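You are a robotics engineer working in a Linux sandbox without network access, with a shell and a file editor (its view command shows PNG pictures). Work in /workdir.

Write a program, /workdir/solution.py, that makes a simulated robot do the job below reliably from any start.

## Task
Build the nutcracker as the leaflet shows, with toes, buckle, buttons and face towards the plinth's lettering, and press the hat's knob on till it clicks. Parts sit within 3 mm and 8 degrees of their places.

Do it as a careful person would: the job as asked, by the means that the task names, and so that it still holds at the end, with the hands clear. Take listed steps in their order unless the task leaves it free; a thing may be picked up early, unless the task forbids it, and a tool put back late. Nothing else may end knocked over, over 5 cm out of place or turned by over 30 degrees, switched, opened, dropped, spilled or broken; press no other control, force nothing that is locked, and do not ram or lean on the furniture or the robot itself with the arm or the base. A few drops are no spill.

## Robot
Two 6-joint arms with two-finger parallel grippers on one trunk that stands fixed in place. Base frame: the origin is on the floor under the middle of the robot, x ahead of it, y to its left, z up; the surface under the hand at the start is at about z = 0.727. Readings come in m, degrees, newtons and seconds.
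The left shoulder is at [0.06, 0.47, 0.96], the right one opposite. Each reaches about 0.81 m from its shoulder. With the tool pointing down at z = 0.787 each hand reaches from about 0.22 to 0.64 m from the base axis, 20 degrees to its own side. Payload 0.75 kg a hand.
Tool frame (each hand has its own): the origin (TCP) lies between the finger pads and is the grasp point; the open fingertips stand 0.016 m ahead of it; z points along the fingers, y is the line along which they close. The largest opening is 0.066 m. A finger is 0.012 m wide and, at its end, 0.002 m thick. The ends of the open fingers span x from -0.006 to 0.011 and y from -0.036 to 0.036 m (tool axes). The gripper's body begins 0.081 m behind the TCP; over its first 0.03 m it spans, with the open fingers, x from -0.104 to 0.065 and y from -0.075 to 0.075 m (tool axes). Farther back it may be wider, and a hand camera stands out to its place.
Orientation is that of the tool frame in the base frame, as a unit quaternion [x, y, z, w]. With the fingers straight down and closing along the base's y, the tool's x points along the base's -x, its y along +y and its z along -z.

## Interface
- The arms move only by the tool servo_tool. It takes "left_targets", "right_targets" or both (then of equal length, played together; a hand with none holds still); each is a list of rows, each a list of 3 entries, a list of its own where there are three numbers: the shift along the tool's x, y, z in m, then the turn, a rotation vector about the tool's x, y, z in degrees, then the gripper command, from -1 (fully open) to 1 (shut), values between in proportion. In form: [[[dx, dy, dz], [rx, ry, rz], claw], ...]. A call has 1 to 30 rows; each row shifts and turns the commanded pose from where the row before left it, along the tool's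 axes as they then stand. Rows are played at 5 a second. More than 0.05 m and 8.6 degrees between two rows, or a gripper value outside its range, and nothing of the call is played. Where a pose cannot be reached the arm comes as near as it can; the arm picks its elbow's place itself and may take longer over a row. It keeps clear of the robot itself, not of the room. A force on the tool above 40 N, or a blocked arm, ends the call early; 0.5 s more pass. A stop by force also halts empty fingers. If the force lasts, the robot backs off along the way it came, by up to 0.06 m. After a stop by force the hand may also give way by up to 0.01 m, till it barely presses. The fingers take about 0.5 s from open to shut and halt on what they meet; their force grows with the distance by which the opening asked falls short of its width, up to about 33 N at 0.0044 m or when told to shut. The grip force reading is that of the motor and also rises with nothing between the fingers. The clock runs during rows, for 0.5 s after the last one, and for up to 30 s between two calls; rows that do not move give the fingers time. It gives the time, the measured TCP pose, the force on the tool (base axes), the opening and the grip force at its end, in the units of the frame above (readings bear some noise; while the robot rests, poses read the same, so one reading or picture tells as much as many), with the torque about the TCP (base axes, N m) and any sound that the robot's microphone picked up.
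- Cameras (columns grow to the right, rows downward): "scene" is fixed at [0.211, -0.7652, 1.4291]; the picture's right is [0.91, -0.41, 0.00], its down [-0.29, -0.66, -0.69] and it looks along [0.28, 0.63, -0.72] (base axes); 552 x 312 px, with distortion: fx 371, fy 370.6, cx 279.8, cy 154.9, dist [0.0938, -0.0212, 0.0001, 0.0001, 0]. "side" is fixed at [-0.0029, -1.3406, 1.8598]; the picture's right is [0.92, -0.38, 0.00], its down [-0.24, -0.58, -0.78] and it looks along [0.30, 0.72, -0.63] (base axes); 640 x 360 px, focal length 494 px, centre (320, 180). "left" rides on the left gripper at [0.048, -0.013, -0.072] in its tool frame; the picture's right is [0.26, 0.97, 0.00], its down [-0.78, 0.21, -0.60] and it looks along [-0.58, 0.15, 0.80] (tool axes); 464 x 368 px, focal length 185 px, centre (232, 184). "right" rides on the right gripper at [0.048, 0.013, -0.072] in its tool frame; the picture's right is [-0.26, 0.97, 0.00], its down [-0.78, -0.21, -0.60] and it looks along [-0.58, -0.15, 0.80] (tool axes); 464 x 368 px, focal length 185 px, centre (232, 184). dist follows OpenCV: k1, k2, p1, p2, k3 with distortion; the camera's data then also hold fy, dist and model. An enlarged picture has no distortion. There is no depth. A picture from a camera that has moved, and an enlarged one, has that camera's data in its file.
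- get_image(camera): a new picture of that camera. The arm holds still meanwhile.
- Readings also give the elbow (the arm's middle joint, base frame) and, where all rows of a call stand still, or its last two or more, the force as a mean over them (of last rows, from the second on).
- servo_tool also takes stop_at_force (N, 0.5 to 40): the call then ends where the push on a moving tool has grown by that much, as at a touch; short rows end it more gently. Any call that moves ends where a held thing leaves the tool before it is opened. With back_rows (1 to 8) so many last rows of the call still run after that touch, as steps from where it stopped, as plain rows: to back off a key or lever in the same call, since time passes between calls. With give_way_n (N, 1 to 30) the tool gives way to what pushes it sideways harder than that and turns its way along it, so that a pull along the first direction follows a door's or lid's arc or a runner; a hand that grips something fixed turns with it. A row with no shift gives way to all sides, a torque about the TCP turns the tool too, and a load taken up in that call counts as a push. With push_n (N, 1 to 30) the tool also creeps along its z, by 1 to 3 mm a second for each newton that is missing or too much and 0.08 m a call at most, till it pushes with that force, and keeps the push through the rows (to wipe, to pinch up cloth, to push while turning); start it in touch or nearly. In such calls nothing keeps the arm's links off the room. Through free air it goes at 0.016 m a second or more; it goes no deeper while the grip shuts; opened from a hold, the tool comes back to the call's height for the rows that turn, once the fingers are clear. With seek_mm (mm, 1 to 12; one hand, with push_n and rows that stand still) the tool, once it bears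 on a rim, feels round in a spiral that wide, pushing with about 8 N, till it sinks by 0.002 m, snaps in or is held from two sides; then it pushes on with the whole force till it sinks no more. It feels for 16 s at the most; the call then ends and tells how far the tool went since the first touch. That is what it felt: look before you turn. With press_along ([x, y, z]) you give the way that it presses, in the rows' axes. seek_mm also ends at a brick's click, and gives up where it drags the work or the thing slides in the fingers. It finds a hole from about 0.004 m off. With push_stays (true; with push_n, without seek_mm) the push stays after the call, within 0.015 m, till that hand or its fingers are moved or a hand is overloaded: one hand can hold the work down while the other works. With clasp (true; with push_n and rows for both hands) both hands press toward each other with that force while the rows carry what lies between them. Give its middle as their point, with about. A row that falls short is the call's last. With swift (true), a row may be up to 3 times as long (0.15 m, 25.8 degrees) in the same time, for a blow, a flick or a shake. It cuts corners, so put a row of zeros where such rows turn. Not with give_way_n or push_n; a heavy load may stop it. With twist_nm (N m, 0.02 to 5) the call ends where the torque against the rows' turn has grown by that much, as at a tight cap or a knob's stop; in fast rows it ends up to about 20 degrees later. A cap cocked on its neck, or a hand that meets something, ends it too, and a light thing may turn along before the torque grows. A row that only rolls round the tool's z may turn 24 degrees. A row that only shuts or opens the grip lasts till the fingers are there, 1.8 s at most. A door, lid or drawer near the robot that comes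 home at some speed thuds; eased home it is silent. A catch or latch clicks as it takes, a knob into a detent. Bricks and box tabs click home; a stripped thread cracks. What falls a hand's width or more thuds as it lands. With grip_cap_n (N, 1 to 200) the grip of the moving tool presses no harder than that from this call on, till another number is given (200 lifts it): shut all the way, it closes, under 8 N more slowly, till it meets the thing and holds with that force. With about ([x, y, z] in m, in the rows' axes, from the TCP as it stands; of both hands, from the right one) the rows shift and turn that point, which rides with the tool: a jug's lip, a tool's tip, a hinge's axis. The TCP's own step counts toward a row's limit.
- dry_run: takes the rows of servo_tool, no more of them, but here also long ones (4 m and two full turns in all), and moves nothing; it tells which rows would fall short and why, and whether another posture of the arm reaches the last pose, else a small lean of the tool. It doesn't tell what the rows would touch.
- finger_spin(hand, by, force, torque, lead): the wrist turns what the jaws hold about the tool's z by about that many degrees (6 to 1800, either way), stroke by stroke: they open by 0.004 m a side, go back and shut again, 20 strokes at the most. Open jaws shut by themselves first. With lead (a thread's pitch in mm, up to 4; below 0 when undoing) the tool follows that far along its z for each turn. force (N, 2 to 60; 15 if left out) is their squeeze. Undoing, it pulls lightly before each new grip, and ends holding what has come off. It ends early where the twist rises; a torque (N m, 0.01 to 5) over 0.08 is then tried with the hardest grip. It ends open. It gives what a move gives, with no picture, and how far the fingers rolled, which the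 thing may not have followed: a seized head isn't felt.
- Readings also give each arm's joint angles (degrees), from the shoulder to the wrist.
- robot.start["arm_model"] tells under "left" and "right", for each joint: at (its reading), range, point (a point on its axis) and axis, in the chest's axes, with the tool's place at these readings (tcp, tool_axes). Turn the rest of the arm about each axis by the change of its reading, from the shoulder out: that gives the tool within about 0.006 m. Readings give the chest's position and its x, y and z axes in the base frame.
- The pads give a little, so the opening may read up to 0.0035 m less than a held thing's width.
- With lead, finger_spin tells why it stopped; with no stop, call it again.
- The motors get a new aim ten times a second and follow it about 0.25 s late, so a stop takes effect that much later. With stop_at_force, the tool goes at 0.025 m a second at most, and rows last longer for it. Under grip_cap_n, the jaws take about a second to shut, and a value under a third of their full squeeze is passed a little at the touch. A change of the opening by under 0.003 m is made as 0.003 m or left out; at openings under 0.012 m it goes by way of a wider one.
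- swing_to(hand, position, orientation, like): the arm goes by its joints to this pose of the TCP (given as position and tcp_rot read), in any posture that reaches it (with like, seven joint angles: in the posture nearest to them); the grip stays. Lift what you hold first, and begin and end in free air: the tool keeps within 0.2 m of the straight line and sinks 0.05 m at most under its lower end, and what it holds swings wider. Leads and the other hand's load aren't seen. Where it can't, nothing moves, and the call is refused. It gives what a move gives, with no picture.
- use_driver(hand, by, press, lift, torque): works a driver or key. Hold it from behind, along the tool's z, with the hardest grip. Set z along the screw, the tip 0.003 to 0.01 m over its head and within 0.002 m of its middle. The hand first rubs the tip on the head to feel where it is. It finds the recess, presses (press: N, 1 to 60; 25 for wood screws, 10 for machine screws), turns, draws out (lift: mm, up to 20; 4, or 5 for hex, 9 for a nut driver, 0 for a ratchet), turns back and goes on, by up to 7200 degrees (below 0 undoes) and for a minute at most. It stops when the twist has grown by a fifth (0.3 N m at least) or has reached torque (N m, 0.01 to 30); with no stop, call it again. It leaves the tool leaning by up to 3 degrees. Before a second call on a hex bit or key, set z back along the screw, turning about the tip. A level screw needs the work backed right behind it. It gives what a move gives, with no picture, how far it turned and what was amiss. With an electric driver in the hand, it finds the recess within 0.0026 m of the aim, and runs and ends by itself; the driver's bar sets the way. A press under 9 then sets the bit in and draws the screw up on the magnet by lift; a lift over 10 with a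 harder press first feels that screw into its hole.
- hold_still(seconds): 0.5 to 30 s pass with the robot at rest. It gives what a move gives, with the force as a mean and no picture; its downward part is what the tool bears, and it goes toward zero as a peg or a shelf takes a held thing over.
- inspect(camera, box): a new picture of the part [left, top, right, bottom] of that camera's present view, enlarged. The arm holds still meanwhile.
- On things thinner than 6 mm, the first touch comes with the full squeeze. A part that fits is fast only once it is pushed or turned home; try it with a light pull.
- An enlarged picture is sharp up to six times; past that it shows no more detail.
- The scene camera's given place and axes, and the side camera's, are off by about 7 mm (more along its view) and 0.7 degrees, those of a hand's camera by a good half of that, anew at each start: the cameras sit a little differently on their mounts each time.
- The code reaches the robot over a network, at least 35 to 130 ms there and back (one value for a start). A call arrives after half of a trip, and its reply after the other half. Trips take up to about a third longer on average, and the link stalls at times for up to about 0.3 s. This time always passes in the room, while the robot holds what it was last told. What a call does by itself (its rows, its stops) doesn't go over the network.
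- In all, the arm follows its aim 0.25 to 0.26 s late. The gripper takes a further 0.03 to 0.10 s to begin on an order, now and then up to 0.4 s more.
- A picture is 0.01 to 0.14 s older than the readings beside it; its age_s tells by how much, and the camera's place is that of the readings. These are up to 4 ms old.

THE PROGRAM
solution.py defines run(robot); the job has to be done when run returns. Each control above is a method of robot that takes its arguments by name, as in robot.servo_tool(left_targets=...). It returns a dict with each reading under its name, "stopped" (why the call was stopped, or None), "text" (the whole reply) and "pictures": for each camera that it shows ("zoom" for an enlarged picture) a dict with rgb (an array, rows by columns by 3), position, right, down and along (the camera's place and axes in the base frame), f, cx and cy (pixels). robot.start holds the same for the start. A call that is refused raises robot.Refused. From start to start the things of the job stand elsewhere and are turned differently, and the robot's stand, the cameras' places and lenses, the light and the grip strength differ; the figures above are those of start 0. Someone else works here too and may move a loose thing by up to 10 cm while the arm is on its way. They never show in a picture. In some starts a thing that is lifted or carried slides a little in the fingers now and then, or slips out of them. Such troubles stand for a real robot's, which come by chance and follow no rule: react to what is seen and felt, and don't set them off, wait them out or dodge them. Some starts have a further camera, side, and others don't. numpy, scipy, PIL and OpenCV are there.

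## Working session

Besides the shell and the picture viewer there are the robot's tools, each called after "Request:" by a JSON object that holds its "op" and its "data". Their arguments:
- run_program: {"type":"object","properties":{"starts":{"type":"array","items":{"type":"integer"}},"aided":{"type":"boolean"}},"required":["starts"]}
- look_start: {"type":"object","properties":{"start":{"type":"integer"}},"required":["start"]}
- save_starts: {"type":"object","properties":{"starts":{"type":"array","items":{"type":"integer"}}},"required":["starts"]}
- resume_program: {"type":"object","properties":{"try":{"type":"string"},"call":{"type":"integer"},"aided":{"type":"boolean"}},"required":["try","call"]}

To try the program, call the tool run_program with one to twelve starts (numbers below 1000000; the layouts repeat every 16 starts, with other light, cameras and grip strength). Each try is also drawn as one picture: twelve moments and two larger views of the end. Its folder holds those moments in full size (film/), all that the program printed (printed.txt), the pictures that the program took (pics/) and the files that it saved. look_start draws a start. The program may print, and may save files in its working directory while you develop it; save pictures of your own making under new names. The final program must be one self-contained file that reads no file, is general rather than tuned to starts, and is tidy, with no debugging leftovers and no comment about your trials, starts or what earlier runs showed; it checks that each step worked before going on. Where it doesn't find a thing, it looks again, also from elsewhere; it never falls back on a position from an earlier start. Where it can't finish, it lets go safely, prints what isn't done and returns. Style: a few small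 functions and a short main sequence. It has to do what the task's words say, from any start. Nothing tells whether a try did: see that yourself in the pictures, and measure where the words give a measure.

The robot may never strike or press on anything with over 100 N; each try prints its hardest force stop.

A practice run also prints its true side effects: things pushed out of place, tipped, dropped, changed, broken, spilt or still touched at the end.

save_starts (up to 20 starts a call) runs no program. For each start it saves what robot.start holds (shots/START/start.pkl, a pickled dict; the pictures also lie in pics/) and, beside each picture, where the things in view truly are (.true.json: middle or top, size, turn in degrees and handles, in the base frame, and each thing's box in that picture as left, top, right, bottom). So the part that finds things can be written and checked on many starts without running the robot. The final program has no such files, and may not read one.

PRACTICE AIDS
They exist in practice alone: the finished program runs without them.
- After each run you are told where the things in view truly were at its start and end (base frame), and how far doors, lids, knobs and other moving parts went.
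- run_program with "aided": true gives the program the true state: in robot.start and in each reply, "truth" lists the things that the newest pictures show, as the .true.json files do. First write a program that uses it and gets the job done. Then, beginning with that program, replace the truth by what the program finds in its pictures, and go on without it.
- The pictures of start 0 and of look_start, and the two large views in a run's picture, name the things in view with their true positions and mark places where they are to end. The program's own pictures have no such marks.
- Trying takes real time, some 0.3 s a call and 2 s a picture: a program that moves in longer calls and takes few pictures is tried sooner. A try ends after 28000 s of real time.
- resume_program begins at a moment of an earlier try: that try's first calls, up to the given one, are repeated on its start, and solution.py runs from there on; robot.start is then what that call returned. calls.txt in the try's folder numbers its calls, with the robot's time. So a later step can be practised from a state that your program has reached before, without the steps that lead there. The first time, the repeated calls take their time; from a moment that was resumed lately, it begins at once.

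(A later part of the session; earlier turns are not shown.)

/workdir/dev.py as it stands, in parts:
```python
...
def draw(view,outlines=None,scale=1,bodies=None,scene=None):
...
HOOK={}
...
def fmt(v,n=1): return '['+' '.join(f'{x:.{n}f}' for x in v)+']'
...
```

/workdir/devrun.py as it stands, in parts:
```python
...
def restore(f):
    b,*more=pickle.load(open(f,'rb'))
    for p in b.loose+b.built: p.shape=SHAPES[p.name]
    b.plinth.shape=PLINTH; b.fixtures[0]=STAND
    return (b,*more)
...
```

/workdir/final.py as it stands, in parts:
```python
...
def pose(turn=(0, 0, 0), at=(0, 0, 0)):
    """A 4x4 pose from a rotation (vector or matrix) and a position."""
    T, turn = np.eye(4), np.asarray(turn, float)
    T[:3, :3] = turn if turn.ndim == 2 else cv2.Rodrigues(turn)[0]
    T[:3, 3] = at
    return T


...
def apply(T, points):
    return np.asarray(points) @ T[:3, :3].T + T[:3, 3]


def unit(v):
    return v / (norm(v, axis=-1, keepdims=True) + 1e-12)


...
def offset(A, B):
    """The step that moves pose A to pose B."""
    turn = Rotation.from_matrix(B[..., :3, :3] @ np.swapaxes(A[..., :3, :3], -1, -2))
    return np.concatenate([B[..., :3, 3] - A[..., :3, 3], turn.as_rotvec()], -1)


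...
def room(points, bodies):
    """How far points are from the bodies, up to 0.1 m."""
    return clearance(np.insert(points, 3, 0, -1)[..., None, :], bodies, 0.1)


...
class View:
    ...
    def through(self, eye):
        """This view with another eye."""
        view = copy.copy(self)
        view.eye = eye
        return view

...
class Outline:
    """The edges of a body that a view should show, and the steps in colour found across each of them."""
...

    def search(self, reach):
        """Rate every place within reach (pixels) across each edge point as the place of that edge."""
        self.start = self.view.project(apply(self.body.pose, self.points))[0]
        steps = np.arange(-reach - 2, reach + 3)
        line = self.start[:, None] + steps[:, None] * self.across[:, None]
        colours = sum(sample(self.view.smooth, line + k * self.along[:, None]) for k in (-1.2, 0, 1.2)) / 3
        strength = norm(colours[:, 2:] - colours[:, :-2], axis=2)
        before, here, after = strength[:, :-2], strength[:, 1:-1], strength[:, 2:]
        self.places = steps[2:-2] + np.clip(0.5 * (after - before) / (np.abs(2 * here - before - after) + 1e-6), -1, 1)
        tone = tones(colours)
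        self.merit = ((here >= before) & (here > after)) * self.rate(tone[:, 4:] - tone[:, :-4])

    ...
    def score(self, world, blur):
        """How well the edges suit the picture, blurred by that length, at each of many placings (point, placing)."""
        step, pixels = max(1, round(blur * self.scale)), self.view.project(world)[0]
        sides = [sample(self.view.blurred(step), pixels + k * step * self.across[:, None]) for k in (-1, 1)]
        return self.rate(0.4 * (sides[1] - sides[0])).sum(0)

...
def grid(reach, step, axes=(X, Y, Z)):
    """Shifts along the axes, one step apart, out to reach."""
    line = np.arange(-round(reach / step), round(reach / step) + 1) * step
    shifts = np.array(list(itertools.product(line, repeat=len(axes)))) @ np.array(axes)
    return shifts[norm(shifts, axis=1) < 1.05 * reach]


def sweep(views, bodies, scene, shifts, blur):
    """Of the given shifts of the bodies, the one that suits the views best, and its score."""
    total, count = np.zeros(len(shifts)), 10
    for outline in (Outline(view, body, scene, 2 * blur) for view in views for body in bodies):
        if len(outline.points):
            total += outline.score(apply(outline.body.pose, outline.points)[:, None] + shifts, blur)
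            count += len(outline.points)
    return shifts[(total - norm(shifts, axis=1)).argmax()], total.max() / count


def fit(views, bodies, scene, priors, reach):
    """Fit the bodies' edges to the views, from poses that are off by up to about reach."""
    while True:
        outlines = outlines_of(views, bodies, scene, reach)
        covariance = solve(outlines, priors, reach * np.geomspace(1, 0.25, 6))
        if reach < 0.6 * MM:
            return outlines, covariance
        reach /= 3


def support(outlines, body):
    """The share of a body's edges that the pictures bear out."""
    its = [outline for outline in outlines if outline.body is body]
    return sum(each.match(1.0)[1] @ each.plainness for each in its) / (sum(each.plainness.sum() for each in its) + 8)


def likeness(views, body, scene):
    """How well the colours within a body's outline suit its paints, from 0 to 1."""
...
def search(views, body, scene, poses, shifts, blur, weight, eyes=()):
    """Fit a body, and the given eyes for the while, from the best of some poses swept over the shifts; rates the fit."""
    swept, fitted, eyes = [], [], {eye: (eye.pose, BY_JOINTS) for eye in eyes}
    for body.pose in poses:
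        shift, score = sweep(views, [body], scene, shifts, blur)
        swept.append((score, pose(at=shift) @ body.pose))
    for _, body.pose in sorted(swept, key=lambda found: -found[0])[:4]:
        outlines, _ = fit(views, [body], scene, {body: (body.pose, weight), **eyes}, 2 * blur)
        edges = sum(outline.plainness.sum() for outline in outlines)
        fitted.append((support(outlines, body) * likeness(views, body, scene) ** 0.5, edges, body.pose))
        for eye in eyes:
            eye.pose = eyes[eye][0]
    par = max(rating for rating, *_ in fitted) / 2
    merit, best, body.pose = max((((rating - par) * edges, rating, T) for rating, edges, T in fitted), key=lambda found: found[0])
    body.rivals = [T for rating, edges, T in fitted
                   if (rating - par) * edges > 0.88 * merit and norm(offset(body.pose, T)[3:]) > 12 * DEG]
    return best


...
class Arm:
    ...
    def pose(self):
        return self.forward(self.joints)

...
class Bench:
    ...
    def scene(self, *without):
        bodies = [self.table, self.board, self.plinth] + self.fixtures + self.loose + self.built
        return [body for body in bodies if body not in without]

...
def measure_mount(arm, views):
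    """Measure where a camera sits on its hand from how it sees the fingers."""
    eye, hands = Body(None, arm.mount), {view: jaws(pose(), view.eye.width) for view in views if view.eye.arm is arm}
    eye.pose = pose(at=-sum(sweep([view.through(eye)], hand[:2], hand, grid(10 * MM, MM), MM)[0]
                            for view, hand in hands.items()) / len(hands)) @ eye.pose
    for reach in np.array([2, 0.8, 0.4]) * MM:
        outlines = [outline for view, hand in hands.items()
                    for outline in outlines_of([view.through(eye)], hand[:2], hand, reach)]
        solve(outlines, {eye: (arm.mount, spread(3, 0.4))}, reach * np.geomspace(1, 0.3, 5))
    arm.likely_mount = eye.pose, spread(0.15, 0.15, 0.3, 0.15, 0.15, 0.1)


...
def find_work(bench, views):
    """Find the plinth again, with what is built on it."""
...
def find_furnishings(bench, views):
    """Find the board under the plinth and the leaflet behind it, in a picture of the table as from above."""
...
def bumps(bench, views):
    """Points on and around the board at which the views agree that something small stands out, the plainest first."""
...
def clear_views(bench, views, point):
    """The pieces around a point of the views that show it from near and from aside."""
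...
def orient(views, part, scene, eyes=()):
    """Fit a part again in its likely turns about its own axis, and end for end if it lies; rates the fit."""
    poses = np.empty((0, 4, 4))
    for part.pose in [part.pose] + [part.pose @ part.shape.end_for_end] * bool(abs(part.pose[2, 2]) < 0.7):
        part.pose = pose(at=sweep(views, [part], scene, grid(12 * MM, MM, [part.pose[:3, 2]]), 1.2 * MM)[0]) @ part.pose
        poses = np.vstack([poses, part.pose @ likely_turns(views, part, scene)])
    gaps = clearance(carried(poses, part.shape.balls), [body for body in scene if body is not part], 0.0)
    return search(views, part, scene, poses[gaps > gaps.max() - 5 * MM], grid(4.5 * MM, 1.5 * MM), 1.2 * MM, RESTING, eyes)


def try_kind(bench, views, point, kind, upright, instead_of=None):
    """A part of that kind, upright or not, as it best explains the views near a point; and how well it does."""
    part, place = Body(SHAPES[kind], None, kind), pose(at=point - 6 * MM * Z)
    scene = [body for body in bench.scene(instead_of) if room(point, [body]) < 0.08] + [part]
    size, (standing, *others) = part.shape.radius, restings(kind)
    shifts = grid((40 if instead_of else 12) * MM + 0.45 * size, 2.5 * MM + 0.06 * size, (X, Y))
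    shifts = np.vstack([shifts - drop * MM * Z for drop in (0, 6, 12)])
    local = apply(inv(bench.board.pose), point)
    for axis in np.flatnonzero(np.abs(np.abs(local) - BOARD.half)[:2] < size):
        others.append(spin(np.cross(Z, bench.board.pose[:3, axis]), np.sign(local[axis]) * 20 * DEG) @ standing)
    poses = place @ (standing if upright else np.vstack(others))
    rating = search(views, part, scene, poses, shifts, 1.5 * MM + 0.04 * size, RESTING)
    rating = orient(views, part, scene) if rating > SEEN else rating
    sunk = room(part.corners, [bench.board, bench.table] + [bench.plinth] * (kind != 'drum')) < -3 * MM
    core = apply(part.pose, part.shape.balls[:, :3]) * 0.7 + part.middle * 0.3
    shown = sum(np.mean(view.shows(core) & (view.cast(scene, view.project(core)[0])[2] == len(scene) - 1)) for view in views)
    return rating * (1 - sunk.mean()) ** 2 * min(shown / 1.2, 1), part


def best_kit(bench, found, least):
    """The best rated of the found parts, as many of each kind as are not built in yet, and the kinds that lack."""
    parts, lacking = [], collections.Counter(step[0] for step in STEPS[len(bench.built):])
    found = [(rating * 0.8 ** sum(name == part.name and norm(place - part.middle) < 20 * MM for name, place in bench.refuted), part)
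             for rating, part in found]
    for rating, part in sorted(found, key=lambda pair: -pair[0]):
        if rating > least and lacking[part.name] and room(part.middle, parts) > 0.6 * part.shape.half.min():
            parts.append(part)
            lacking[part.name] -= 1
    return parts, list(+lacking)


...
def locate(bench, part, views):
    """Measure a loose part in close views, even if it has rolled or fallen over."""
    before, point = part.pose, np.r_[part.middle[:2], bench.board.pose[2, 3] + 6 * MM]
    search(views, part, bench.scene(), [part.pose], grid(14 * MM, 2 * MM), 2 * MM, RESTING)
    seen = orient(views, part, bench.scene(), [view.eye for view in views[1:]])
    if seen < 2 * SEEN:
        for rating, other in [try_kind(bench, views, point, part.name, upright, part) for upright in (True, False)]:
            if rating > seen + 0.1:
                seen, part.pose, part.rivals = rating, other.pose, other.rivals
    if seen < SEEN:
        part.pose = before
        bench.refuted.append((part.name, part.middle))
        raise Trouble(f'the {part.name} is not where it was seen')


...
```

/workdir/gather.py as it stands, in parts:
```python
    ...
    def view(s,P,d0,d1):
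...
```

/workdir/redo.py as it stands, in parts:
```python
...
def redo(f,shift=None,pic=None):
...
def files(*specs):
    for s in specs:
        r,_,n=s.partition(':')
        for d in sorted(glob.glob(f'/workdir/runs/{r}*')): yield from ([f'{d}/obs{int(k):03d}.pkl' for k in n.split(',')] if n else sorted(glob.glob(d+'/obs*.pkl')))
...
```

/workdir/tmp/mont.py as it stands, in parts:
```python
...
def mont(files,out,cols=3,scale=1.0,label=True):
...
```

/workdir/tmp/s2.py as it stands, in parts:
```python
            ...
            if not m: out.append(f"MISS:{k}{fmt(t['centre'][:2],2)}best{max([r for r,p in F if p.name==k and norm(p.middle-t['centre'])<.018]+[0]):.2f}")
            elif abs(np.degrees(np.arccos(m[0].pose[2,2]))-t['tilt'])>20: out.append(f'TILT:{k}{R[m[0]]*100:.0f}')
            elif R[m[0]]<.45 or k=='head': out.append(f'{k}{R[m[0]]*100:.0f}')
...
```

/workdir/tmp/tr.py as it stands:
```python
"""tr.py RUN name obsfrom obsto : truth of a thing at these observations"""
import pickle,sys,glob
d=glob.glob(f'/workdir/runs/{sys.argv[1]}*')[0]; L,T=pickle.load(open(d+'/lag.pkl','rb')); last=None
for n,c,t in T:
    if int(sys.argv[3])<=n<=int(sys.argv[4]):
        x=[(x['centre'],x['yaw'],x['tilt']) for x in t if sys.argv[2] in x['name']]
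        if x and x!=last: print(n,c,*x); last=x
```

View /workdir/tmp/o.jpg

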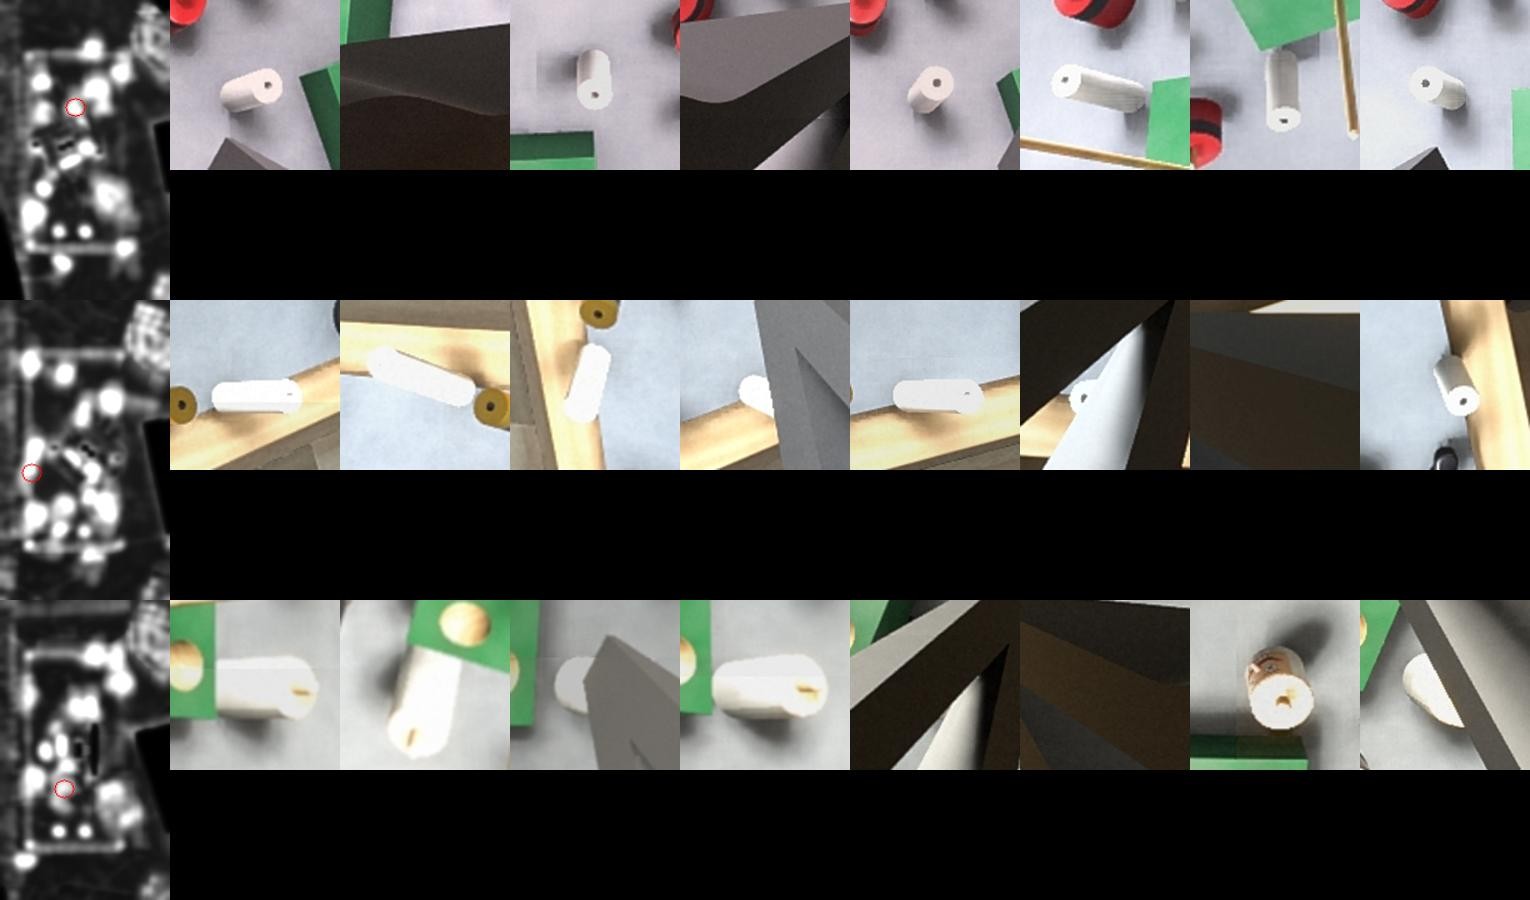

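```bash
cd /workdir && cp -r src tmp/src_v1 && grep -n "sweep(" src/* | cut -c1-170 && cat > tmp/e.py <<'E'
import sys; sys.path.insert(0,'tmp'); from ed import ed
ed('c',("def sweep(","def fit("),'''def sweep(views, bodies, scene, shifts, blur):
    """Of the given shifts of the bodies, distinct ones that suit the views, the best first, each with its score."""
    total, count = -norm(shifts, axis=1), 10
    for outline in (Outline(view, body, scene, 2 * blur) for view in views for body in bodies):
        if len(outline.points):
            total += outline.score(apply(outline.body.pose, outline.points)[:, None] + shifts, blur)
            count += len(outline.points)
    while len(shifts):
        yield shifts[total.argmax()], total.max() / count
        distinct = norm(shifts - shifts[total.argmax()], axis=1) > 3 * blur
        shifts, total = shifts[distinct], total[distinct]


''','''        shift, score = sweep(views, [body], scene, shifts, blur)
        swept.append((score, pose(at=shift) @ body.pose))
''','''        peaks = itertools.islice(sweep(views, [body], scene, shifts, blur), max(1, 4 // len(poses)))
        swept += [(score, pose(at=shift) @ body.pose) for shift, score in peaks]
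''')
ed('g',"sum(sweep([view.through(eye)], hand[:2], hand, grid(10 * MM, MM), MM)[0]","sum(next(sweep([view.through(eye)], hand[:2], hand, grid(10 * MM, MM), MM))[0]")
ed('h','''        part.pose = pose(at=sweep(views, [part], scene, grid(12 * MM, MM, [part.pose[:3, 2]]), 1.2 * MM)[0]) @ part.pose
''','''        shift, _ = next(sweep(views, [part], scene, grid(12 * MM, MM, [part.pose[:3, 2]]), 1.2 * MM))
        part.pose = pose(at=shift) @ part.pose
''','def try_kind(','''def above_ground(bench, part):
    """1, or less the deeper a part would be sunk in the table, the board or the plinth."""
    ground = [bench.board, bench.table]
    sunk = room(part.corners, ground + [bench.plinth] * (part.name != 'drum')) < -3 * MM
    return (1 - sunk.mean()) ** 2 * np.interp(room(part.middle, ground) / part.shape.half.min(), (0.2, 0.5), (0, 1))


def try_kind(''',"    sunk = room(part.corners, [bench.board, bench.table] + [bench.plinth] * (kind != 'drum')) < -3 * MM\n","",
"rating * (1 - sunk.mean()) ** 2 * min","rating * above_ground(bench, part) * min",
"[view.eye for view in views[1:]])\n    if seen < 2","[view.eye for view in views[1:]]) * above_ground(bench, part)\n    if seen < 2")
E
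./py tmp/e.py && (./py tmp/s2.py 035_start199 032_start144 > tmp/a.txt & ./py tmp/s2.py 035_start202 035_start178; ./py redo.py 035_start178:5,9 035_start199:2,29; wait; cat tmp/a.txt)
```

```text
src/c_vision.py:187:def sweep(views, bodies, scene, shifts, blur):
src/c_vision.py:235:        shift, score = sweep(views, [body], scene, shifts, blur)
src/g_calibration.py:64:    eye.pose = pose(at=-sum(sweep([view.through(eye)], hand[:2], hand, grid(10 * MM, MM), MM)[0]
src/h_finding.py:129:        part.pose = pose(at=sweep(views, [part], scene, grid(12 * MM, MM, [part.pose[:3, 2]]), 1.2 * MM)[0]) @ part.pose
035_start178 112 boot36 head71 | false boot22 knob18 knob18 cpu60
035_start202 131 TILT:head44 | false drum19 leg18 head16 cpu47
035_start178/obs005 resting boot:0.37[0.1 0.5 -0.1 0.1 0.2 0.1]  
035_start178/obs009 resting boot:0.38[1.0 0.2 -0.9 0.3 0.3 0.1]  
other 0.0 0.011
other 0.0 0.033
035_start199/obs002 examine leg:0.00[-0.7 0.4 -2.0 -1.9 0.5 2.2] alt0.87 
other 0.0 0.02
other 0.0 0.0
035_start199/obs029 examine leg:0.00[0.5 1.9 1.1 5.5 -1.7 -1.0] alt0.98 
032_start144 122 MISS:head[0.40 -0.20]best0.00 hat43 | false knob34 leg19 leg16 cpu78
035_start199 113 boot43 head35 | false head19 head18 head17 cpu88
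```

```bash
cd /workdir && cat > tmp/q.py <<'E'
from devrun import *
pics=[]; HOOK['work']=HOOK['furnishings']=lambda *a:0; S=[]; HOOK['bump']=S.append
for f,x in (('runs/035_start199/survey113.pkl',(.379,.182)),('runs/035_start202/survey131.pkl',(.47,-.237)),(sorted(glob.glob('runs/032_start144/survey*.pkl'))[0],(.396,-.197))):
    b,V=restore(f); find_work(b,V); find_furnishings(b,V); B=bumps(b,V); p=np.r_[x,b.board.pose[2,3]+.006]; d=norm(B-p,axis=1); q=B[d.argmin()]
    views=clear_views(b,V,q)
    def show(body,F): print('  ',[(round(r*100),round(e),fmt((apply(T,body.shape.middle)-p)*1000,0)) for r,e,T in F])
    HOOK['search']=show; r,part=try_kind(b,views,q,'head',True); print(r); pics+=[cv2.resize(draw(v,scale=2,bodies=[part],scene=b.scene()+[part]),(300,300)) for v in views]
    part.pose=pose(at=p-.006*Z); r=orient(views,part,b.scene()+[part]);r=orient(views,part,b.scene()+[part]); print('true',r,likeness(views,part,b.scene()+[part])); pics+=[cv2.resize(draw(v,scale=2,bodies=[part],scene=b.scene()+[part]),(300,300)) for v in views]; HOOK['search']=lambda *a:0
mont(pics,'tmp/o.jpg',6,.9)
E
./py tmp/q.py
```

```text
   [(35, 544, '[-5 3 20]'), (34, 544, '[-5 3 20]'), (35, 519, '[-6 2 20]'), (35, 595, '[-3 3 20]')]
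   [(35, 594, '[-3 3 20]'), (34, 598, '[-3 4 21]'), (31, 593, '[-3 4 20]'), (35, 583, '[-3 3 20]')]
0.34924629275991975
   [(35, 525, '[-6 2 20]'), (35, 522, '[-5 3 20]'), (34, 521, '[-6 2 20]')]
   [(35, 595, '[-3 3 20]'), (33, 595, '[-3 4 21]'), (27, 589, '[-3 5 19]'), (35, 584, '[-3 3 20]')]
true 0.35064873589002693 0.5618470328535962
   [(48, 358, '[-12 -4 20]'), (48, 351, '[-8 -4 20]'), (47, 362, '[-11 -4 20]'), (41, 394, '[-8 -3 20]')]
   [(39, 431, '[-8 -1 20]'), (39, 434, '[-8 -1 20]'), (39, 426, '[-8 -1 20]'), (39, 427, '[-7 -1 20]')]
0.394084919962365
   [(20, 356, '[-7 3 35]'), (16, 358, '[-7 1 35]'), (31, 359, '[-11 6 34]'), (19, 339, '[-6 3 35]')]
   [(46, 363, '[-11 -4 20]'), (48, 359, '[-11 -4 20]'), (47, 359, '[-11 -4 20]'), (47, 358, '[-12 -4 20]')]
true 0.48077331726312 0.7602569614215494
   [(10, 177, '[8 30 6]'), (13, 205, '[-1 30 7]'), (13, 196, '[-1 28 6]'), (14, 208, '[1 21 2]')]
0.0546525876290444
   [(34, 342, '[-2 0 22]'), (34, 340, '[1 -0 22]'), (34, 339, '[-1 -0 22]'), (34, 342, '[0 0 22]')]
   [(34, 343, '[1 0 22]'), (34, 341, '[0 -0 22]'), (34, 345, '[-2 0 22]'), (34, 347, '[-3 1 22]')]
true 0.344242846573987 0.7133057980128421
```

View /workdir/tmp/o.jpg

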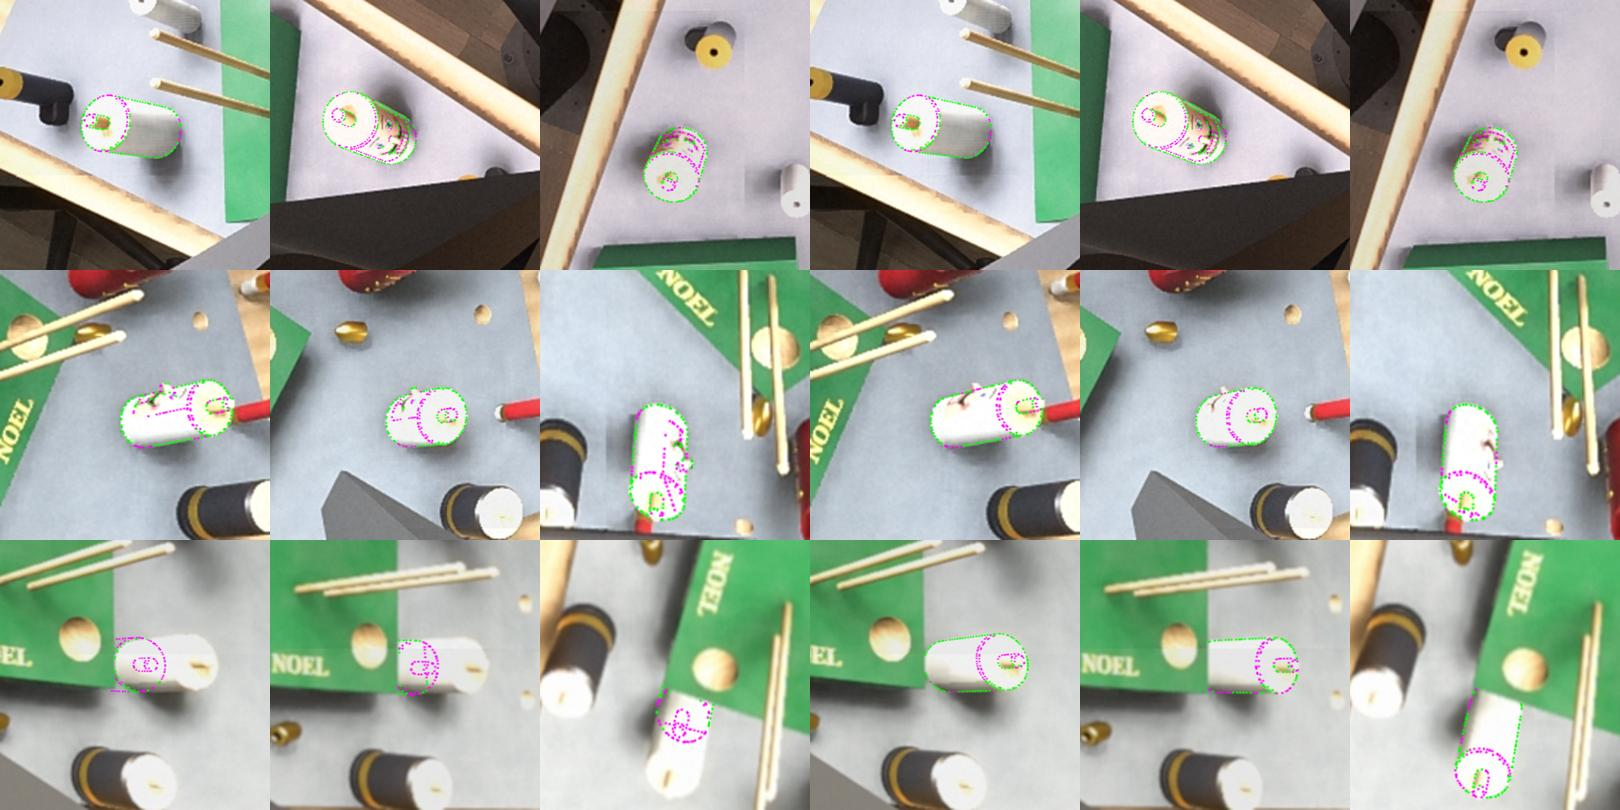

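```bash
cd /workdir && cat > tmp/e.py <<'E'
import sys; sys.path.insert(0,'tmp'); from ed import ed
ed('c',("    swept, fitted, eyes = [], []","        outlines, _ = fit(views, [body]"),'''    firsts, runners_up, fitted, eyes = [], [], [], {eye: (eye.pose, BY_JOINTS) for eye in eyes}
    for body.pose in poses:
        for swept, (shift, score) in zip((firsts, runners_up, runners_up), sweep(views, [body], scene, shifts, blur)):
            swept.append((score, pose(at=shift) @ body.pose))
    for _, body.pose in best_first(firsts)[:4] + best_first(runners_up)[:2]:
''',"def search(",'''def best_first(rated):
    return sorted(rated, key=lambda entry: -entry[0])


def search(''',"max((((rating - par) * edges, rating, T) for rating, edges, T in fitted), key=lambda found: found[0])","best_first(((rating - par) * edges, rating, T) for rating, edges, T in fitted)[0]")
ed('h',("def above_ground(","def try_kind("),'''def plausibility(bench, part):
    """1, or less for a part that would be upside down, or sunk in the table, the board or the plinth."""
    ground = [bench.board, bench.table]
    sunk = room(part.corners, ground + [bench.plinth] * (part.name != 'drum')) < -3 * MM
    afloat = np.interp(room(part.middle, ground) / part.shape.half.min(), (0.2, 0.5), (0, 1))
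    return (1 - sunk.mean()) ** 2 * afloat * (0.8 if part.pose[2, 2] < -0.9 else 1)


''',"rating * above_ground(","rating * plausibility(",") * above_ground(",") * plausibility(","sorted(found, key=lambda pair: -pair[0])","best_first(found)")
E
./py tmp/e.py && (./py tmp/s2.py 032 035 030_start3 > tmp/a.txt 2>&1 & ./py tmp/s2.py 031 033 030_start4 > tmp/b.txt 2>&1; wait; cat tmp/a.txt tmp/b.txt | cut -c10-)
```

```text
Traceback (most recent call last):
  File "/workdir/tmp/e.py", line 2, in <module>
    ed('c',("    swept, fitted, eyes = [], []","        outlines, _ = fit(views, [body]"),'''    firsts, runners_up, fitted, eyes = [], [], [], {eye: (eye.pose, BY_JOINTS) for eye in eyes}
    ~~^^^^^^^^^^^^^^^^^^^^^^^^^^^^^^^^^^^^^^^^^^^^^^^^^^^^^^^^^^^^^^^^^^^^^^^^^^^^^^^^^^^^^^^^^^^^^^^^^^^^^^^^^^^^^^^^^^^^^^^^^^^^^^^^^^^^^^^^^^^^^^^^^^^^^^^^^^^^^^^^^^^^^^^^^^^^^^^^^^^^^^
  File "/workdir/tmp/ed.py", line 8, in ed
    assert s.count(a)==1,(s.count(a),a); s=s.replace(a,b)
           ^^^^^^^^^^^^^
AssertionError: (2, 'def search(')
```

```bash
cd /workdir && sed -i "s/\"def search(\",/\"def search(views\",/; s/^def search('''/def search(views'''/" tmp/e.py && ./py tmp/e.py && echo edited && cat > tmp/job.sh <<'E'
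(./py tmp/s2.py 032 035 030_start3 > tmp/a.txt 2>&1 & ./py tmp/s2.py 031 033 030_start4 > tmp/b.txt 2>&1; wait)
E
timeout 1 true; sh tmp/job.sh; cat tmp/a.txt tmp/b.txt | cut -c10-
```

```text
edited
Still running in the background as job /tmp/bash_jobs.1000/07d5fa2ef31e (pid 11331).
```

```bash
cd /workdir && cat tmp/a.txt tmp/b.txt | cut -c10-
```

```text
34 113 head56 | false knob21 knob15 knob14 cpu41
37 110 head67 | false leg27 drum15 leg13 cpu55
144 122 MISS:head[0.40 -0.20]best0.00 hat43 | false knob34 leg19 leg16 cpu88
145 139 head36 | false head29 knob19 head18 cpu73
146 113 boot44 head54 hat45 | false arm18 knob17 arm17 cpu58
148 107 head58 | false knob24 arm13 knob13 cpu25
151 116 head66 | false knob17 knob15 knob14 cpu33
154 135 head50 | false leg15 drum15 drum12 cpu32
155 135 head53 | false knob14 leg12 head12 cpu33
156 113 head49 drum44 | false knob15 knob15 knob15 cpu38
178 112 boot36 head70 | false boot22 boot19 knob17 cpu60
193 255 head37 drum35 | false head18 knob17 drum17 cpu81
196 110 head59 | false knob10 arm9 drum9 cpu23
198 120 head44 TILT:knob52 | false leg11 head11 boot10 cpu55
199 113 boot44 head35 | false head26 head18 head18 cpu98
201 115 head62 drum37 | false knob22 knob18 knob14 cpu39
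202 131 head39 | false head20 drum19 leg18 cpu90
203 122 head52 | false knob16 knob15 leg14 cpu34
42 119 head60 TILT:knob36 | false knob24 knob22 knob19 cpu37
45 119 head51 | false leg21 knob20 leg16 cpu31
46 116 head58 TILT:knob52 | false leg21 chest17 chest16 cpu53
47 129 head64 drum40 | false knob23 drum20 knob17 cpu55
131 118 head48 drum45 | false arm18 knob15 knob14 cpu54
133 117 head61 | false leg24 knob18 knob17 cpu67
134 124 boot44 head46 drum44 | false head16 knob15 knob14 cpu63
136 138 head30 knob44 | false leg17 drum16 head16 cpu101
137 223 head50 knob35 drum44 | false knob29 knob20 knob18 cpu44
141 122 head51 | false knob21 knob20 leg18 cpu32
142 116 head50 knob44 | false knob26 knob26 drum17 cpu61
143 114 boot45 head37 drum45 | false drum30 knob27 knob24 cpu113
161 284 head65 | false knob26 knob20 knob14 cpu21
165 106 head58 | false leg30 head17 knob15 cpu54
166 252 head55 drum42 | false knob21 knob18 boot17 cpu47
168 149 head64 knob42 | false arm29 knob19 chest19 cpu41
169 119 head52 TILT:knob50 | false leg13 leg11 leg8 cpu28
173 127 head61 knob42 | false knob24 knob23 knob21 cpu37
174 129 head47 TILT:knob55 | false chest15 leg13 leg13 cpu64
175 118 head54 drum42 | false knob21 drum18 knob15 cpu51
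```

```bash
cd /workdir && sed -i "s/out.append(f'TILT:{k}{R\[m\[0\]\]\*100:.0f}')/out.append(f'TILT:{k}{R[m[0]]*100:.0f}({np.degrees(np.arccos(m[0].pose[2,2])):.0f}\/{t[\"tilt\"]})')/" tmp/s2.py && (./py tmp/s2.py 033_start169 033_start174 > tmp/a.txt & ./py tmp/s2.py 035_start198 030_start42; wait; cat tmp/a.txt); grep -h "^survey" runs/035_start198/log.txt runs/033_start169/log.txt | grep -o "knob[^ ]*"; ./py tmp/tr.py 035_start198 knob 1 3 | head -5
```

```text
030_start42 119 head60 TILT:knob36(22/90) | false knob24 knob22 knob19 cpu38
035_start198 120 head44 TILT:knob52(32/90) | false leg11 head11 boot10 cpu52
033_start169 119 head52 TILT:knob50(29/90) | false leg13 leg11 leg8 cpu27
033_start174 129 head47 TILT:knob55(12/90) | false chest15 leg13 leg13 cpu55
knob54(t95)
knob61(t88)
knob49(t88)
knob49(t88)
1 6 ([0.48, -0.198, 0.74], -51.0, 90)
```

```bash
cd /workdir && cat > tmp/q.py <<'E'
from devrun import *
for h in 'other observe face'.split(): HOOK[h]=lambda *a:0
O=[]; HOOK['other']=lambda *a:O.append(a)
rng=np.random.default_rng(0)
for d in sorted(sum((glob.glob(f'runs/{a}*') for a in sys.argv[1:]),[])):
    n=[int(l.split()[0][3:]) for l in open(d+'/log.txt') if 'examine knob:0.' in l and float(l.split(':')[1][:4])>.4][:1]
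    for k in n:
        b,what,views,(p,),before=restore(f'{d}/obs{k:03d}.pkl'); T=p.pose; m=p.middle
        for v in views: v.eye.pose=v.eye.expected
        R=pose(unit(np.cross(Z,T[:3,2]))*25*DEG*rng.choice([-1,1])); p.pose=pose(at=m)@R@pose(at=-p.shape.middle); O.clear()
        try: locate(b,p,views)
        except Trouble as e: print(e)
        print(d[-3:],f'{np.degrees(np.arccos(np.clip(T[:3,2]@p.pose[:3,2],-1,1))):.0f}',fmt([O[0][0],O[0][1],O[1][1]],2) if O else '',end='; ',flush=True)
E
(./py tmp/q.py 035 033 > tmp/a.txt & ./py tmp/q.py 032 031 > tmp/b.txt; wait; cat tmp/a.txt tmp/b.txt)
```

```text
161 1 [0.19 0.24 0.64]; 166 0 [0.27 0.07 0.68]; 168 0 [0.26 0.30 0.53]; 169 0 [0.24 0.36 0.58]; 173 0 [0.23 0.24 0.66]; 174 0 [0.21 0.12 0.48]; 175 1 [0.18 0.13 0.55]; 178 0 [0.15 0.14 0.69]; 193 1 [0.19 0.07 0.60]; 196 0 ; 198 0 [0.34 0.25 0.59]; 199 4 [0.33 0.10 0.44]; 201 1 [0.06 0.23 0.59]; 202 0 [0.26 0.24 0.54]; 203 3 [0.17 0.18 0.57]; 131 0 [0.22 0.10 0.48]; 133 0 [0.25 0.08 0.63]; 134 0 [0.23 0.19 0.67]; 136 0 [0.21 0.18 0.59]; 137 1 [0.22 0.06 0.61]; 141 0 [0.24 0.18 0.68]; 142 1 [0.19 0.18 0.62]; 143 0 [0.17 0.08 0.58]; 144 0 [0.24 0.36 0.57]; 145 4 [0.17 0.09 0.56]; 146 0 [0.13 0.18 0.57]; 148 0 ; 151 0 [0.20 0.14 0.61]; 154 0 [0.35 0.36 0.62]; 155 0 [0.15 0.20 0.54]; 156 0 [0.36 0.09 0.64]; 
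```

```bash
cd /workdir && cat > tmp/reg.py <<'E'
"""reg.py RUN..: replay all observations; report where the result differs from the logged one"""
from redo import *
for h in 'other face'.split(): HOOK[h]=lambda *a:0
n=0
for f in files(*sys.argv[1:]):
    _,what,_,bodies,_=restore(f); old=[p.pose for p in bodies]
    w,names,seen,d,T,alt,b=redo(f); n+=1
    for name,A,B,s in zip(names,old,T,seen):
        e=offset(A,B); mm=norm(e[:3])/MM; dg=(norm(e[3:]) if name in KEYED+('plinth',) else norm(A[:3,2]-B[:3,2]))/DEG
        if mm>(1 if w=='sight' else 2.5) or dg>(2.5 if w=='sight' else 6): print(f[14:-4],w,name,f'{s:.2f} {mm:.1f}mm {dg:.1f}d',flush=True)
print(n,'replayed')
E
(./py tmp/reg.py 035_start1 > tmp/c.txt 2>&1 & ./py tmp/reg.py 035_start2 033_start174 033_start175 > tmp/d.txt 2>&1; wait; cat tmp/c.txt tmp/d.txt)
```

```text
035_start178/obs005 resting boot 0.37 5.4mm 1.9d
035_start178/obs009 resting boot 0.38 5.5mm 1.0d
035_start198/obs018 held boot 0.74 0.0mm 16.0d
035_start199/obs002 examine leg 0.00 40.1mm 114.6d
453 replayed
035_start201/obs001 examine drum 0.01 4.7mm 3.4d
035_start202/obs004 examine head 0.53 42.5mm 179.9d
035_start202/obs007 examine leg 0.12 5.9mm 63.5d
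035_start202/obs086 sight knob 0.55 1.4mm 1.1d
033_start174/obs067 sight chest 0.48 1.9mm 1.7d
033_start175/obs095 examine knob 0.05 2.0mm 12.9d
468 replayed
```

```bash
cd /workdir && ./py redo.py 035_start198:18 035_start202:86 033_start174:67; grep -h -A1 "^obs18 " runs/035_start198/log.txt; grep -h -B1 -A4 "^obs86 " runs/035_start202/log.txt; grep -h -B1 -A4 "^obs67 " runs/033_start174/log.txt; ./py tmp/tr.py 035_start202 knob 86 86;./py tmp/tr.py 035_start202 "black hat" 86 86; ./py tmp/tr.py 033_start174 chest 67 67;./py tmp/tr.py 033_start174 skirt 67 67
```

```text
035_start198/obs018 held boot:0.74[-0.2 -0.1 0.0 4.3 14.4 -0.1]  
035_start202/obs086 sight knob:0.55[0.1 0.3 -0.0 -0.1 0.0 -0.0] hat:0.64[0.3 0.4 0.2 0.1 0.1 0.0]  rel[-1.3 -0.8 57.6 -0.2 0.1 -40.4]
033_start174/obs067 sight head:0.52[-0.0 0.1 0.0 0.1 -0.0 -0.7] chest:0.48[-0.2 1.8 -0.2 0.4 -0.3 -1.6]  rel[-1.5 0.4 74.0 1.1 0.3 0.9]
obs18 held boot:0.71 [-0.2 -0.1 0.0 -0.1 -1.0 -0.4] 
obs19 examine boot:0.69 [-0.0 0.2 -1.3 0.4 0.0 0.1] alt [0.72]
  near [1.4 -1.0 16.9 0.0 -0.2 -0.3] F [2 -1 2]
obs86 sight knob:0.51 [-0.4 1.6 -0.0 0.5 1.0 -0.0] hat:0.64 [0.4 1.0 0.0 0.1 0.1 0.0] 
  near [-0.1 -0.1 10.9 -0.1 0.3 -0.2] F [2 1 1]
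  near [-0.2 0.0 10.7 -0.1 0.0 -0.0] F [-0 1 2]
  down [-0.6 0.3 5.5 -0.2 -0.1 0.3] F [0 0 2]
  down [-0.2 0.7 1.2 -0.1 -0.2 0.3] F [1 -0 2]
  near [-1.3 -0.3 18.7 0.2 0.8 0.0] F [-0 -0 1]
obs67 sight head:0.53 [-0.1 0.0 0.0 0.0 0.0 0.0] chest:0.48 [0.3 -0.1 -0.2 0.1 -0.1 0.1] 
  near [-0.5 -0.4 15.7 0.0 0.5 0.1] F [-0 0 1]
  near [0.2 0.4 12.9 -0.0 -0.1 -0.1] F [0 -1 0]
  down [-0.3 0.6 7.7 -0.3 0.0 0.1] F [-1 1 2]
  down [0.4 0.3 3.2 -0.1 -0.2 -0.1] F [0 -1 1]
86 1117 ([0.517, -0.037, 1.036], -55.0, 1)
86 1117 ([0.516, -0.036, 0.991], 172.0, 0)
67 948 ([0.434, 0.113, 0.916], 81.0, 0)
67 948 ([0.434, 0.113, 0.876], 82.0, 0)
```

```bash
cd /workdir && cat > tmp/e.py <<'E'
import sys; sys.path.insert(0,'tmp'); from ed import ed
ed('c',("    firsts, runners_up, fitted","        for eye in eyes:"),'''    swept, fitted, eyes = [], [], {eye: (eye.pose, BY_JOINTS) for eye in eyes}
    for body.pose in poses:
        for credit, (shift, score) in zip((1, 0.9, 0.9), sweep(views, [body], scene, shifts, blur)):
            swept.append((score, credit, pose(at=shift) @ body.pose))
    firsts, runners_up = ([entry for entry in best_first(swept) if entry[1] == credit] for credit in (1, 0.9))
    for _, credit, body.pose in firsts[:4] + runners_up[:2]:
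        outlines, _ = fit(views, [body], scene, {body: (body.pose, weight), **eyes}, 2 * blur)
        edges = sum(outline.plainness.sum() for outline in outlines)
        fitted.append((credit * support(outlines, body) * likeness(views, body, scene) ** 0.5, edges, body.pose))
''')
E
./py tmp/e.py; ./py redo.py 035_start198:18 035_start202:86 033_start174:67 035_start178:5; grep -n -A32 "SITS boot \[0.2 0.2 0.3 7" runs/035_start203/log.txt | grep -v "down" | cut -c1-170; grep -B28 "SITS boot \[0.2 0.2 0.3 7" runs/035_start203/log.txt | grep -v down | cut -c1-170
```

```text
035_start198/obs018 held boot:0.71[-0.2 -0.1 0.0 -0.1 -1.0 -0.4]  
035_start202/obs086 sight knob:0.51[-0.4 1.6 -0.0 0.5 1.0 -0.0] hat:0.64[0.4 1.0 0.0 0.1 0.1 0.0]  rel[-0.5 -0.4 57.8 0.7 -0.5 -40.4]
033_start174/obs067 sight head:0.52[-0.1 0.0 0.0 0.0 0.0 0.0] chest:0.48[0.3 -0.1 -0.2 0.0 -0.1 0.1]  rel[-0.4 1.6 73.9 1.0 -0.0 0.0]
035_start178/obs005 resting boot:0.34[0.1 0.5 -0.1 0.1 0.2 0.1]  
82:SITS boot [0.2 0.2 0.3 7.0]
83-plan boot:L10(1.4) home
84-obs20 resting boot:0.50 [-0.3 -0.3 0.2 -0.3 0.0 -0.9] 
85-obs21 resting boot:0.50 [-0.1 0.0 -0.4 0.1 -0.0 0.6] 
86-grip 0.024 0.0227 25.9
87-obs22 sight boot:0.58 [-0.3 0.8 0.1 0.1 0.1 -1.2] plinth:0.48 [-0.2 -0.6 0.0 0.1 -0.1 -0.3] 
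88-  near [1.2 0.9 108.3 -0.0 -0.2 0.1] F [9 -9 1]
89-  near [0.1 -0.6 103.8 -0.2 -0.3 -0.1] F [1 -1 2]
90-obs23 sight boot:0.59 [-0.0 0.0 -0.0 0.0 0.1 0.1] plinth:0.48 [0.2 -0.1 -0.3 -0.1 -0.0 -0.0] 
91-  near [-1.8 0.5 99.0 0.1 0.6 0.1] F [-3 5 -0]
92-  near [0.2 -0.3 95.2 0.0 0.0 -0.1] F [4 -6 -1]
94-  stir [-1.7 1.0 87.5 0.3 0.5 -0.1] F [3 -3 2]
grip 0.024 0.0235 26.0
obs16 sight boot:0.60 [-0.1 0.2 0.5 0.0 0.2 0.2] plinth:0.58 [0.1 -0.3 -0.4 -0.1 -0.1 -0.2] 
  near [-0.6 1.0 104.9 0.3 0.1 -0.1] F [4 -4 -2]
  near [-0.9 1.3 104.8 0.3 0.1 -0.1] F [3 -4 -1]
obs17 sight boot:0.62 [0.0 0.1 0.0 0.1 -0.1 0.1] plinth:0.58 [0.5 0.3 0.3 0.1 -0.0 0.0] 
  near [-0.7 -0.5 97.5 -0.2 0.2 -0.1] F [1 -1 2]
  near [-0.5 -0.7 96.5 -0.2 0.1 -0.1] F [0 -0 2]
  stir [-2.2 2.4 64.9 0.7 0.4 0.1] F [-2 3 -0]
other 0.513 0.003
other 0.513 0.021
obs18 examine boot:0.51 [-0.0 0.3 -0.2 0.3 -0.2 7.0] alt [0.45]
obs19 sight boot:0.37 [0.0 -0.1 -0.4 -0.1 -0.2 0.1] plinth:0.48 [-0.1 -0.0 -0.1 -0.0 0.2 0.2] 
SITS boot [0.2 0.2 0.3 7.0]
```

```bash
cd /workdir && cat > tmp/e.py <<'E'
import sys; sys.path.insert(0,'tmp'); from ed import ed
ed('c',"in firsts[:4] + runners_up[:2]:","in [(0, 1, poses[0])] + firsts[:4] + runners_up[:2]:")
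E
./py tmp/e.py; for r in 035_start178 035_start202 035_start198; do awk '/^== /{s=$3} s=="leg"' runs/$r/log.txt | grep -B7 -A2 stir | cut -c1-150 | grep -v "^--" | head -32; echo; done
```

```text
  near [-1.0 -0.3 65.0 0.0 0.2 0.1] F [7 -6 -1]
  near [-1.9 1.0 60.8 0.4 0.1 -0.1] F [-3 2 0]
obs34 sight leg:0.46 [-0.1 0.0 0.1 0.0 0.0 0.0] plinth:0.61 [0.3 0.0 0.1 -0.0 -0.1 0.2] 
  near [0.6 -1.4 58.6 -0.2 -0.1 0.1] F [0 -0 1]
  near [0.7 -0.4 54.9 0.2 -0.1 -0.3] F [-1 1 1]
  down [0.9 -1.3 51.8 -0.3 -0.1 -0.1] F [-0 0 7]
  down [2.0 -1.8 51.5 -0.6 -0.3 -0.0] F [-1 2 7]
  stir [-2.3 1.4 43.8 0.5 0.7 0.3] F [1 -1 1]
  down [0.3 -1.1 40.5 -0.1 -0.0 -0.1] F [-0 1 12]
  down [0.6 -1.3 40.0 -0.3 -0.2 -0.1] F [-2 1 8]
  stir [-2.2 0.6 36.4 0.3 0.6 0.2] F [-0 0 2]
  down [-1.0 -0.6 32.4 0.0 0.2 -0.0] F [-2 1 5]
  down [-0.2 -1.0 28.9 -0.0 0.1 -0.0] F [0 -0 4]
  down [-0.2 -1.1 27.0 -0.2 -0.1 -0.1] F [-0 0 6]
  stir [-3.4 1.4 21.0 0.5 0.9 0.1] F [-0 -1 1]
  down [-0.4 -0.0 15.5 0.2 0.1 -0.2] F [-0 1 2]
  down [0.2 -0.7 10.7 -0.1 -0.1 0.0] F [-1 0 3]

  near [-0.3 0.8 56.9 0.4 0.3 0.1] F [-1 2 2]
  near [0.0 0.3 51.2 0.2 -0.2 0.1] F [8 -10 -2]
  down [-0.7 0.1 44.2 -0.2 0.2 0.0] F [-6 7 0]
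  down [0.2 0.2 38.2 -0.2 0.1 0.1] F [2 -2 2]
  down [-0.2 0.5 31.9 -0.0 0.1 0.0] F [-2 2 1]
  down [0.0 0.1 27.7 -0.0 -0.2 -0.1] F [0 -1 1]
  down [1.8 -1.7 27.5 -0.7 -0.5 0.1] F [-2 2 2]
  stir [-1.7 3.2 20.4 0.5 0.6 0.2] F [-3 4 1]
  down [2.4 -1.5 18.9 -0.6 -0.4 0.3] F [0 1 1]
  stir [-2.4 4.9 8.5 0.9 0.8 0.1] F [-1 1 1]
  down [1.2 0.9 7.4 -0.0 -0.4 -0.0] F [-5 7 1]
  stir [-1.7 4.2 0.5 0.6 0.6 -0.1] F [-2 3 1]
obs34 sight leg:0.56 [-0.4 0.2 -0.1 -0.6 -0.6 -0.0] plinth:0.54 [-1.7 4.2 0.2 0.1 -0.1 -0.0] 
SITS leg [0.2 -0.3 0.0 0.2]

  near [-1.3 1.4 64.3 0.4 0.4 -0.0] F [-4 4 1]
  near [0.1 2.4 60.2 0.2 -0.0 0.1] F [1 -1 1]
obs30 sight leg:0.62 [-0.0 0.0 -0.0 -0.0 0.0 -0.0] plinth:0.56 [0.3 -0.4 -0.1 -0.1 -0.1 -0.0] 
  near [-0.4 2.7 56.0 0.4 0.4 0.1] F [-3 6 1]
  near [-0.9 0.1 54.7 0.2 0.1 0.1] F [-0 1 1]
  down [1.1 -1.7 51.9 -0.3 -0.2 0.2] F [0 0 5]
  down [1.6 -2.1 51.7 -0.4 -0.3 0.1] F [-1 2 7]
  stir [-1.2 0.7 45.1 0.4 0.5 -0.2] F [-0 2 1]
  down [1.2 -1.7 40.3 -0.1 -0.1 0.1] F [-1 0 2]
  down [1.4 -1.5 35.9 -0.2 -0.2 0.1] F [-0 0 2]
  down [1.6 -1.6 31.3 -0.2 -0.2 -0.0] F [0 -0 2]
  down [1.5 -1.6 27.8 -0.3 -0.2 0.1] F [1 -1 3]
  down [1.7 -1.8 26.2 -0.5 -0.3 0.1] F [-1 1 4]
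  stir [-0.5 0.7 21.1 0.2 0.2 -0.1] F [-0 2 1]
  down [-0.1 -0.2 14.5 0.1 0.2 0.1] F [-1 3 3]
  down [1.1 -1.3 9.2 -0.4 -0.4 -0.1] F [-0 2 1]
```

```bash
cd /workdir && (./py tmp/reg.py 035_start1 > tmp/c.txt 2>&1 & ./py tmp/reg.py 035_start2 033_start174 033_start175 > tmp/d.txt 2>&1; wait; cat tmp/c.txt tmp/d.txt)
```

```text
035_start178/obs005 resting boot 0.37 5.4mm 1.9d
035_start178/obs009 resting boot 0.38 5.5mm 1.0d
035_start199/obs002 examine leg 0.00 40.4mm 114.6d
453 replayed
035_start201/obs001 examine drum 0.02 3.9mm 1.7d
035_start202/obs004 examine head 0.53 42.5mm 179.9d
035_start202/obs007 examine leg 0.16 13.8mm 55.3d
035_start202/obs086 sight knob 0.54 1.4mm 1.1d
033_start175/obs095 examine knob 0.05 2.0mm 12.9d
468 replayed
```

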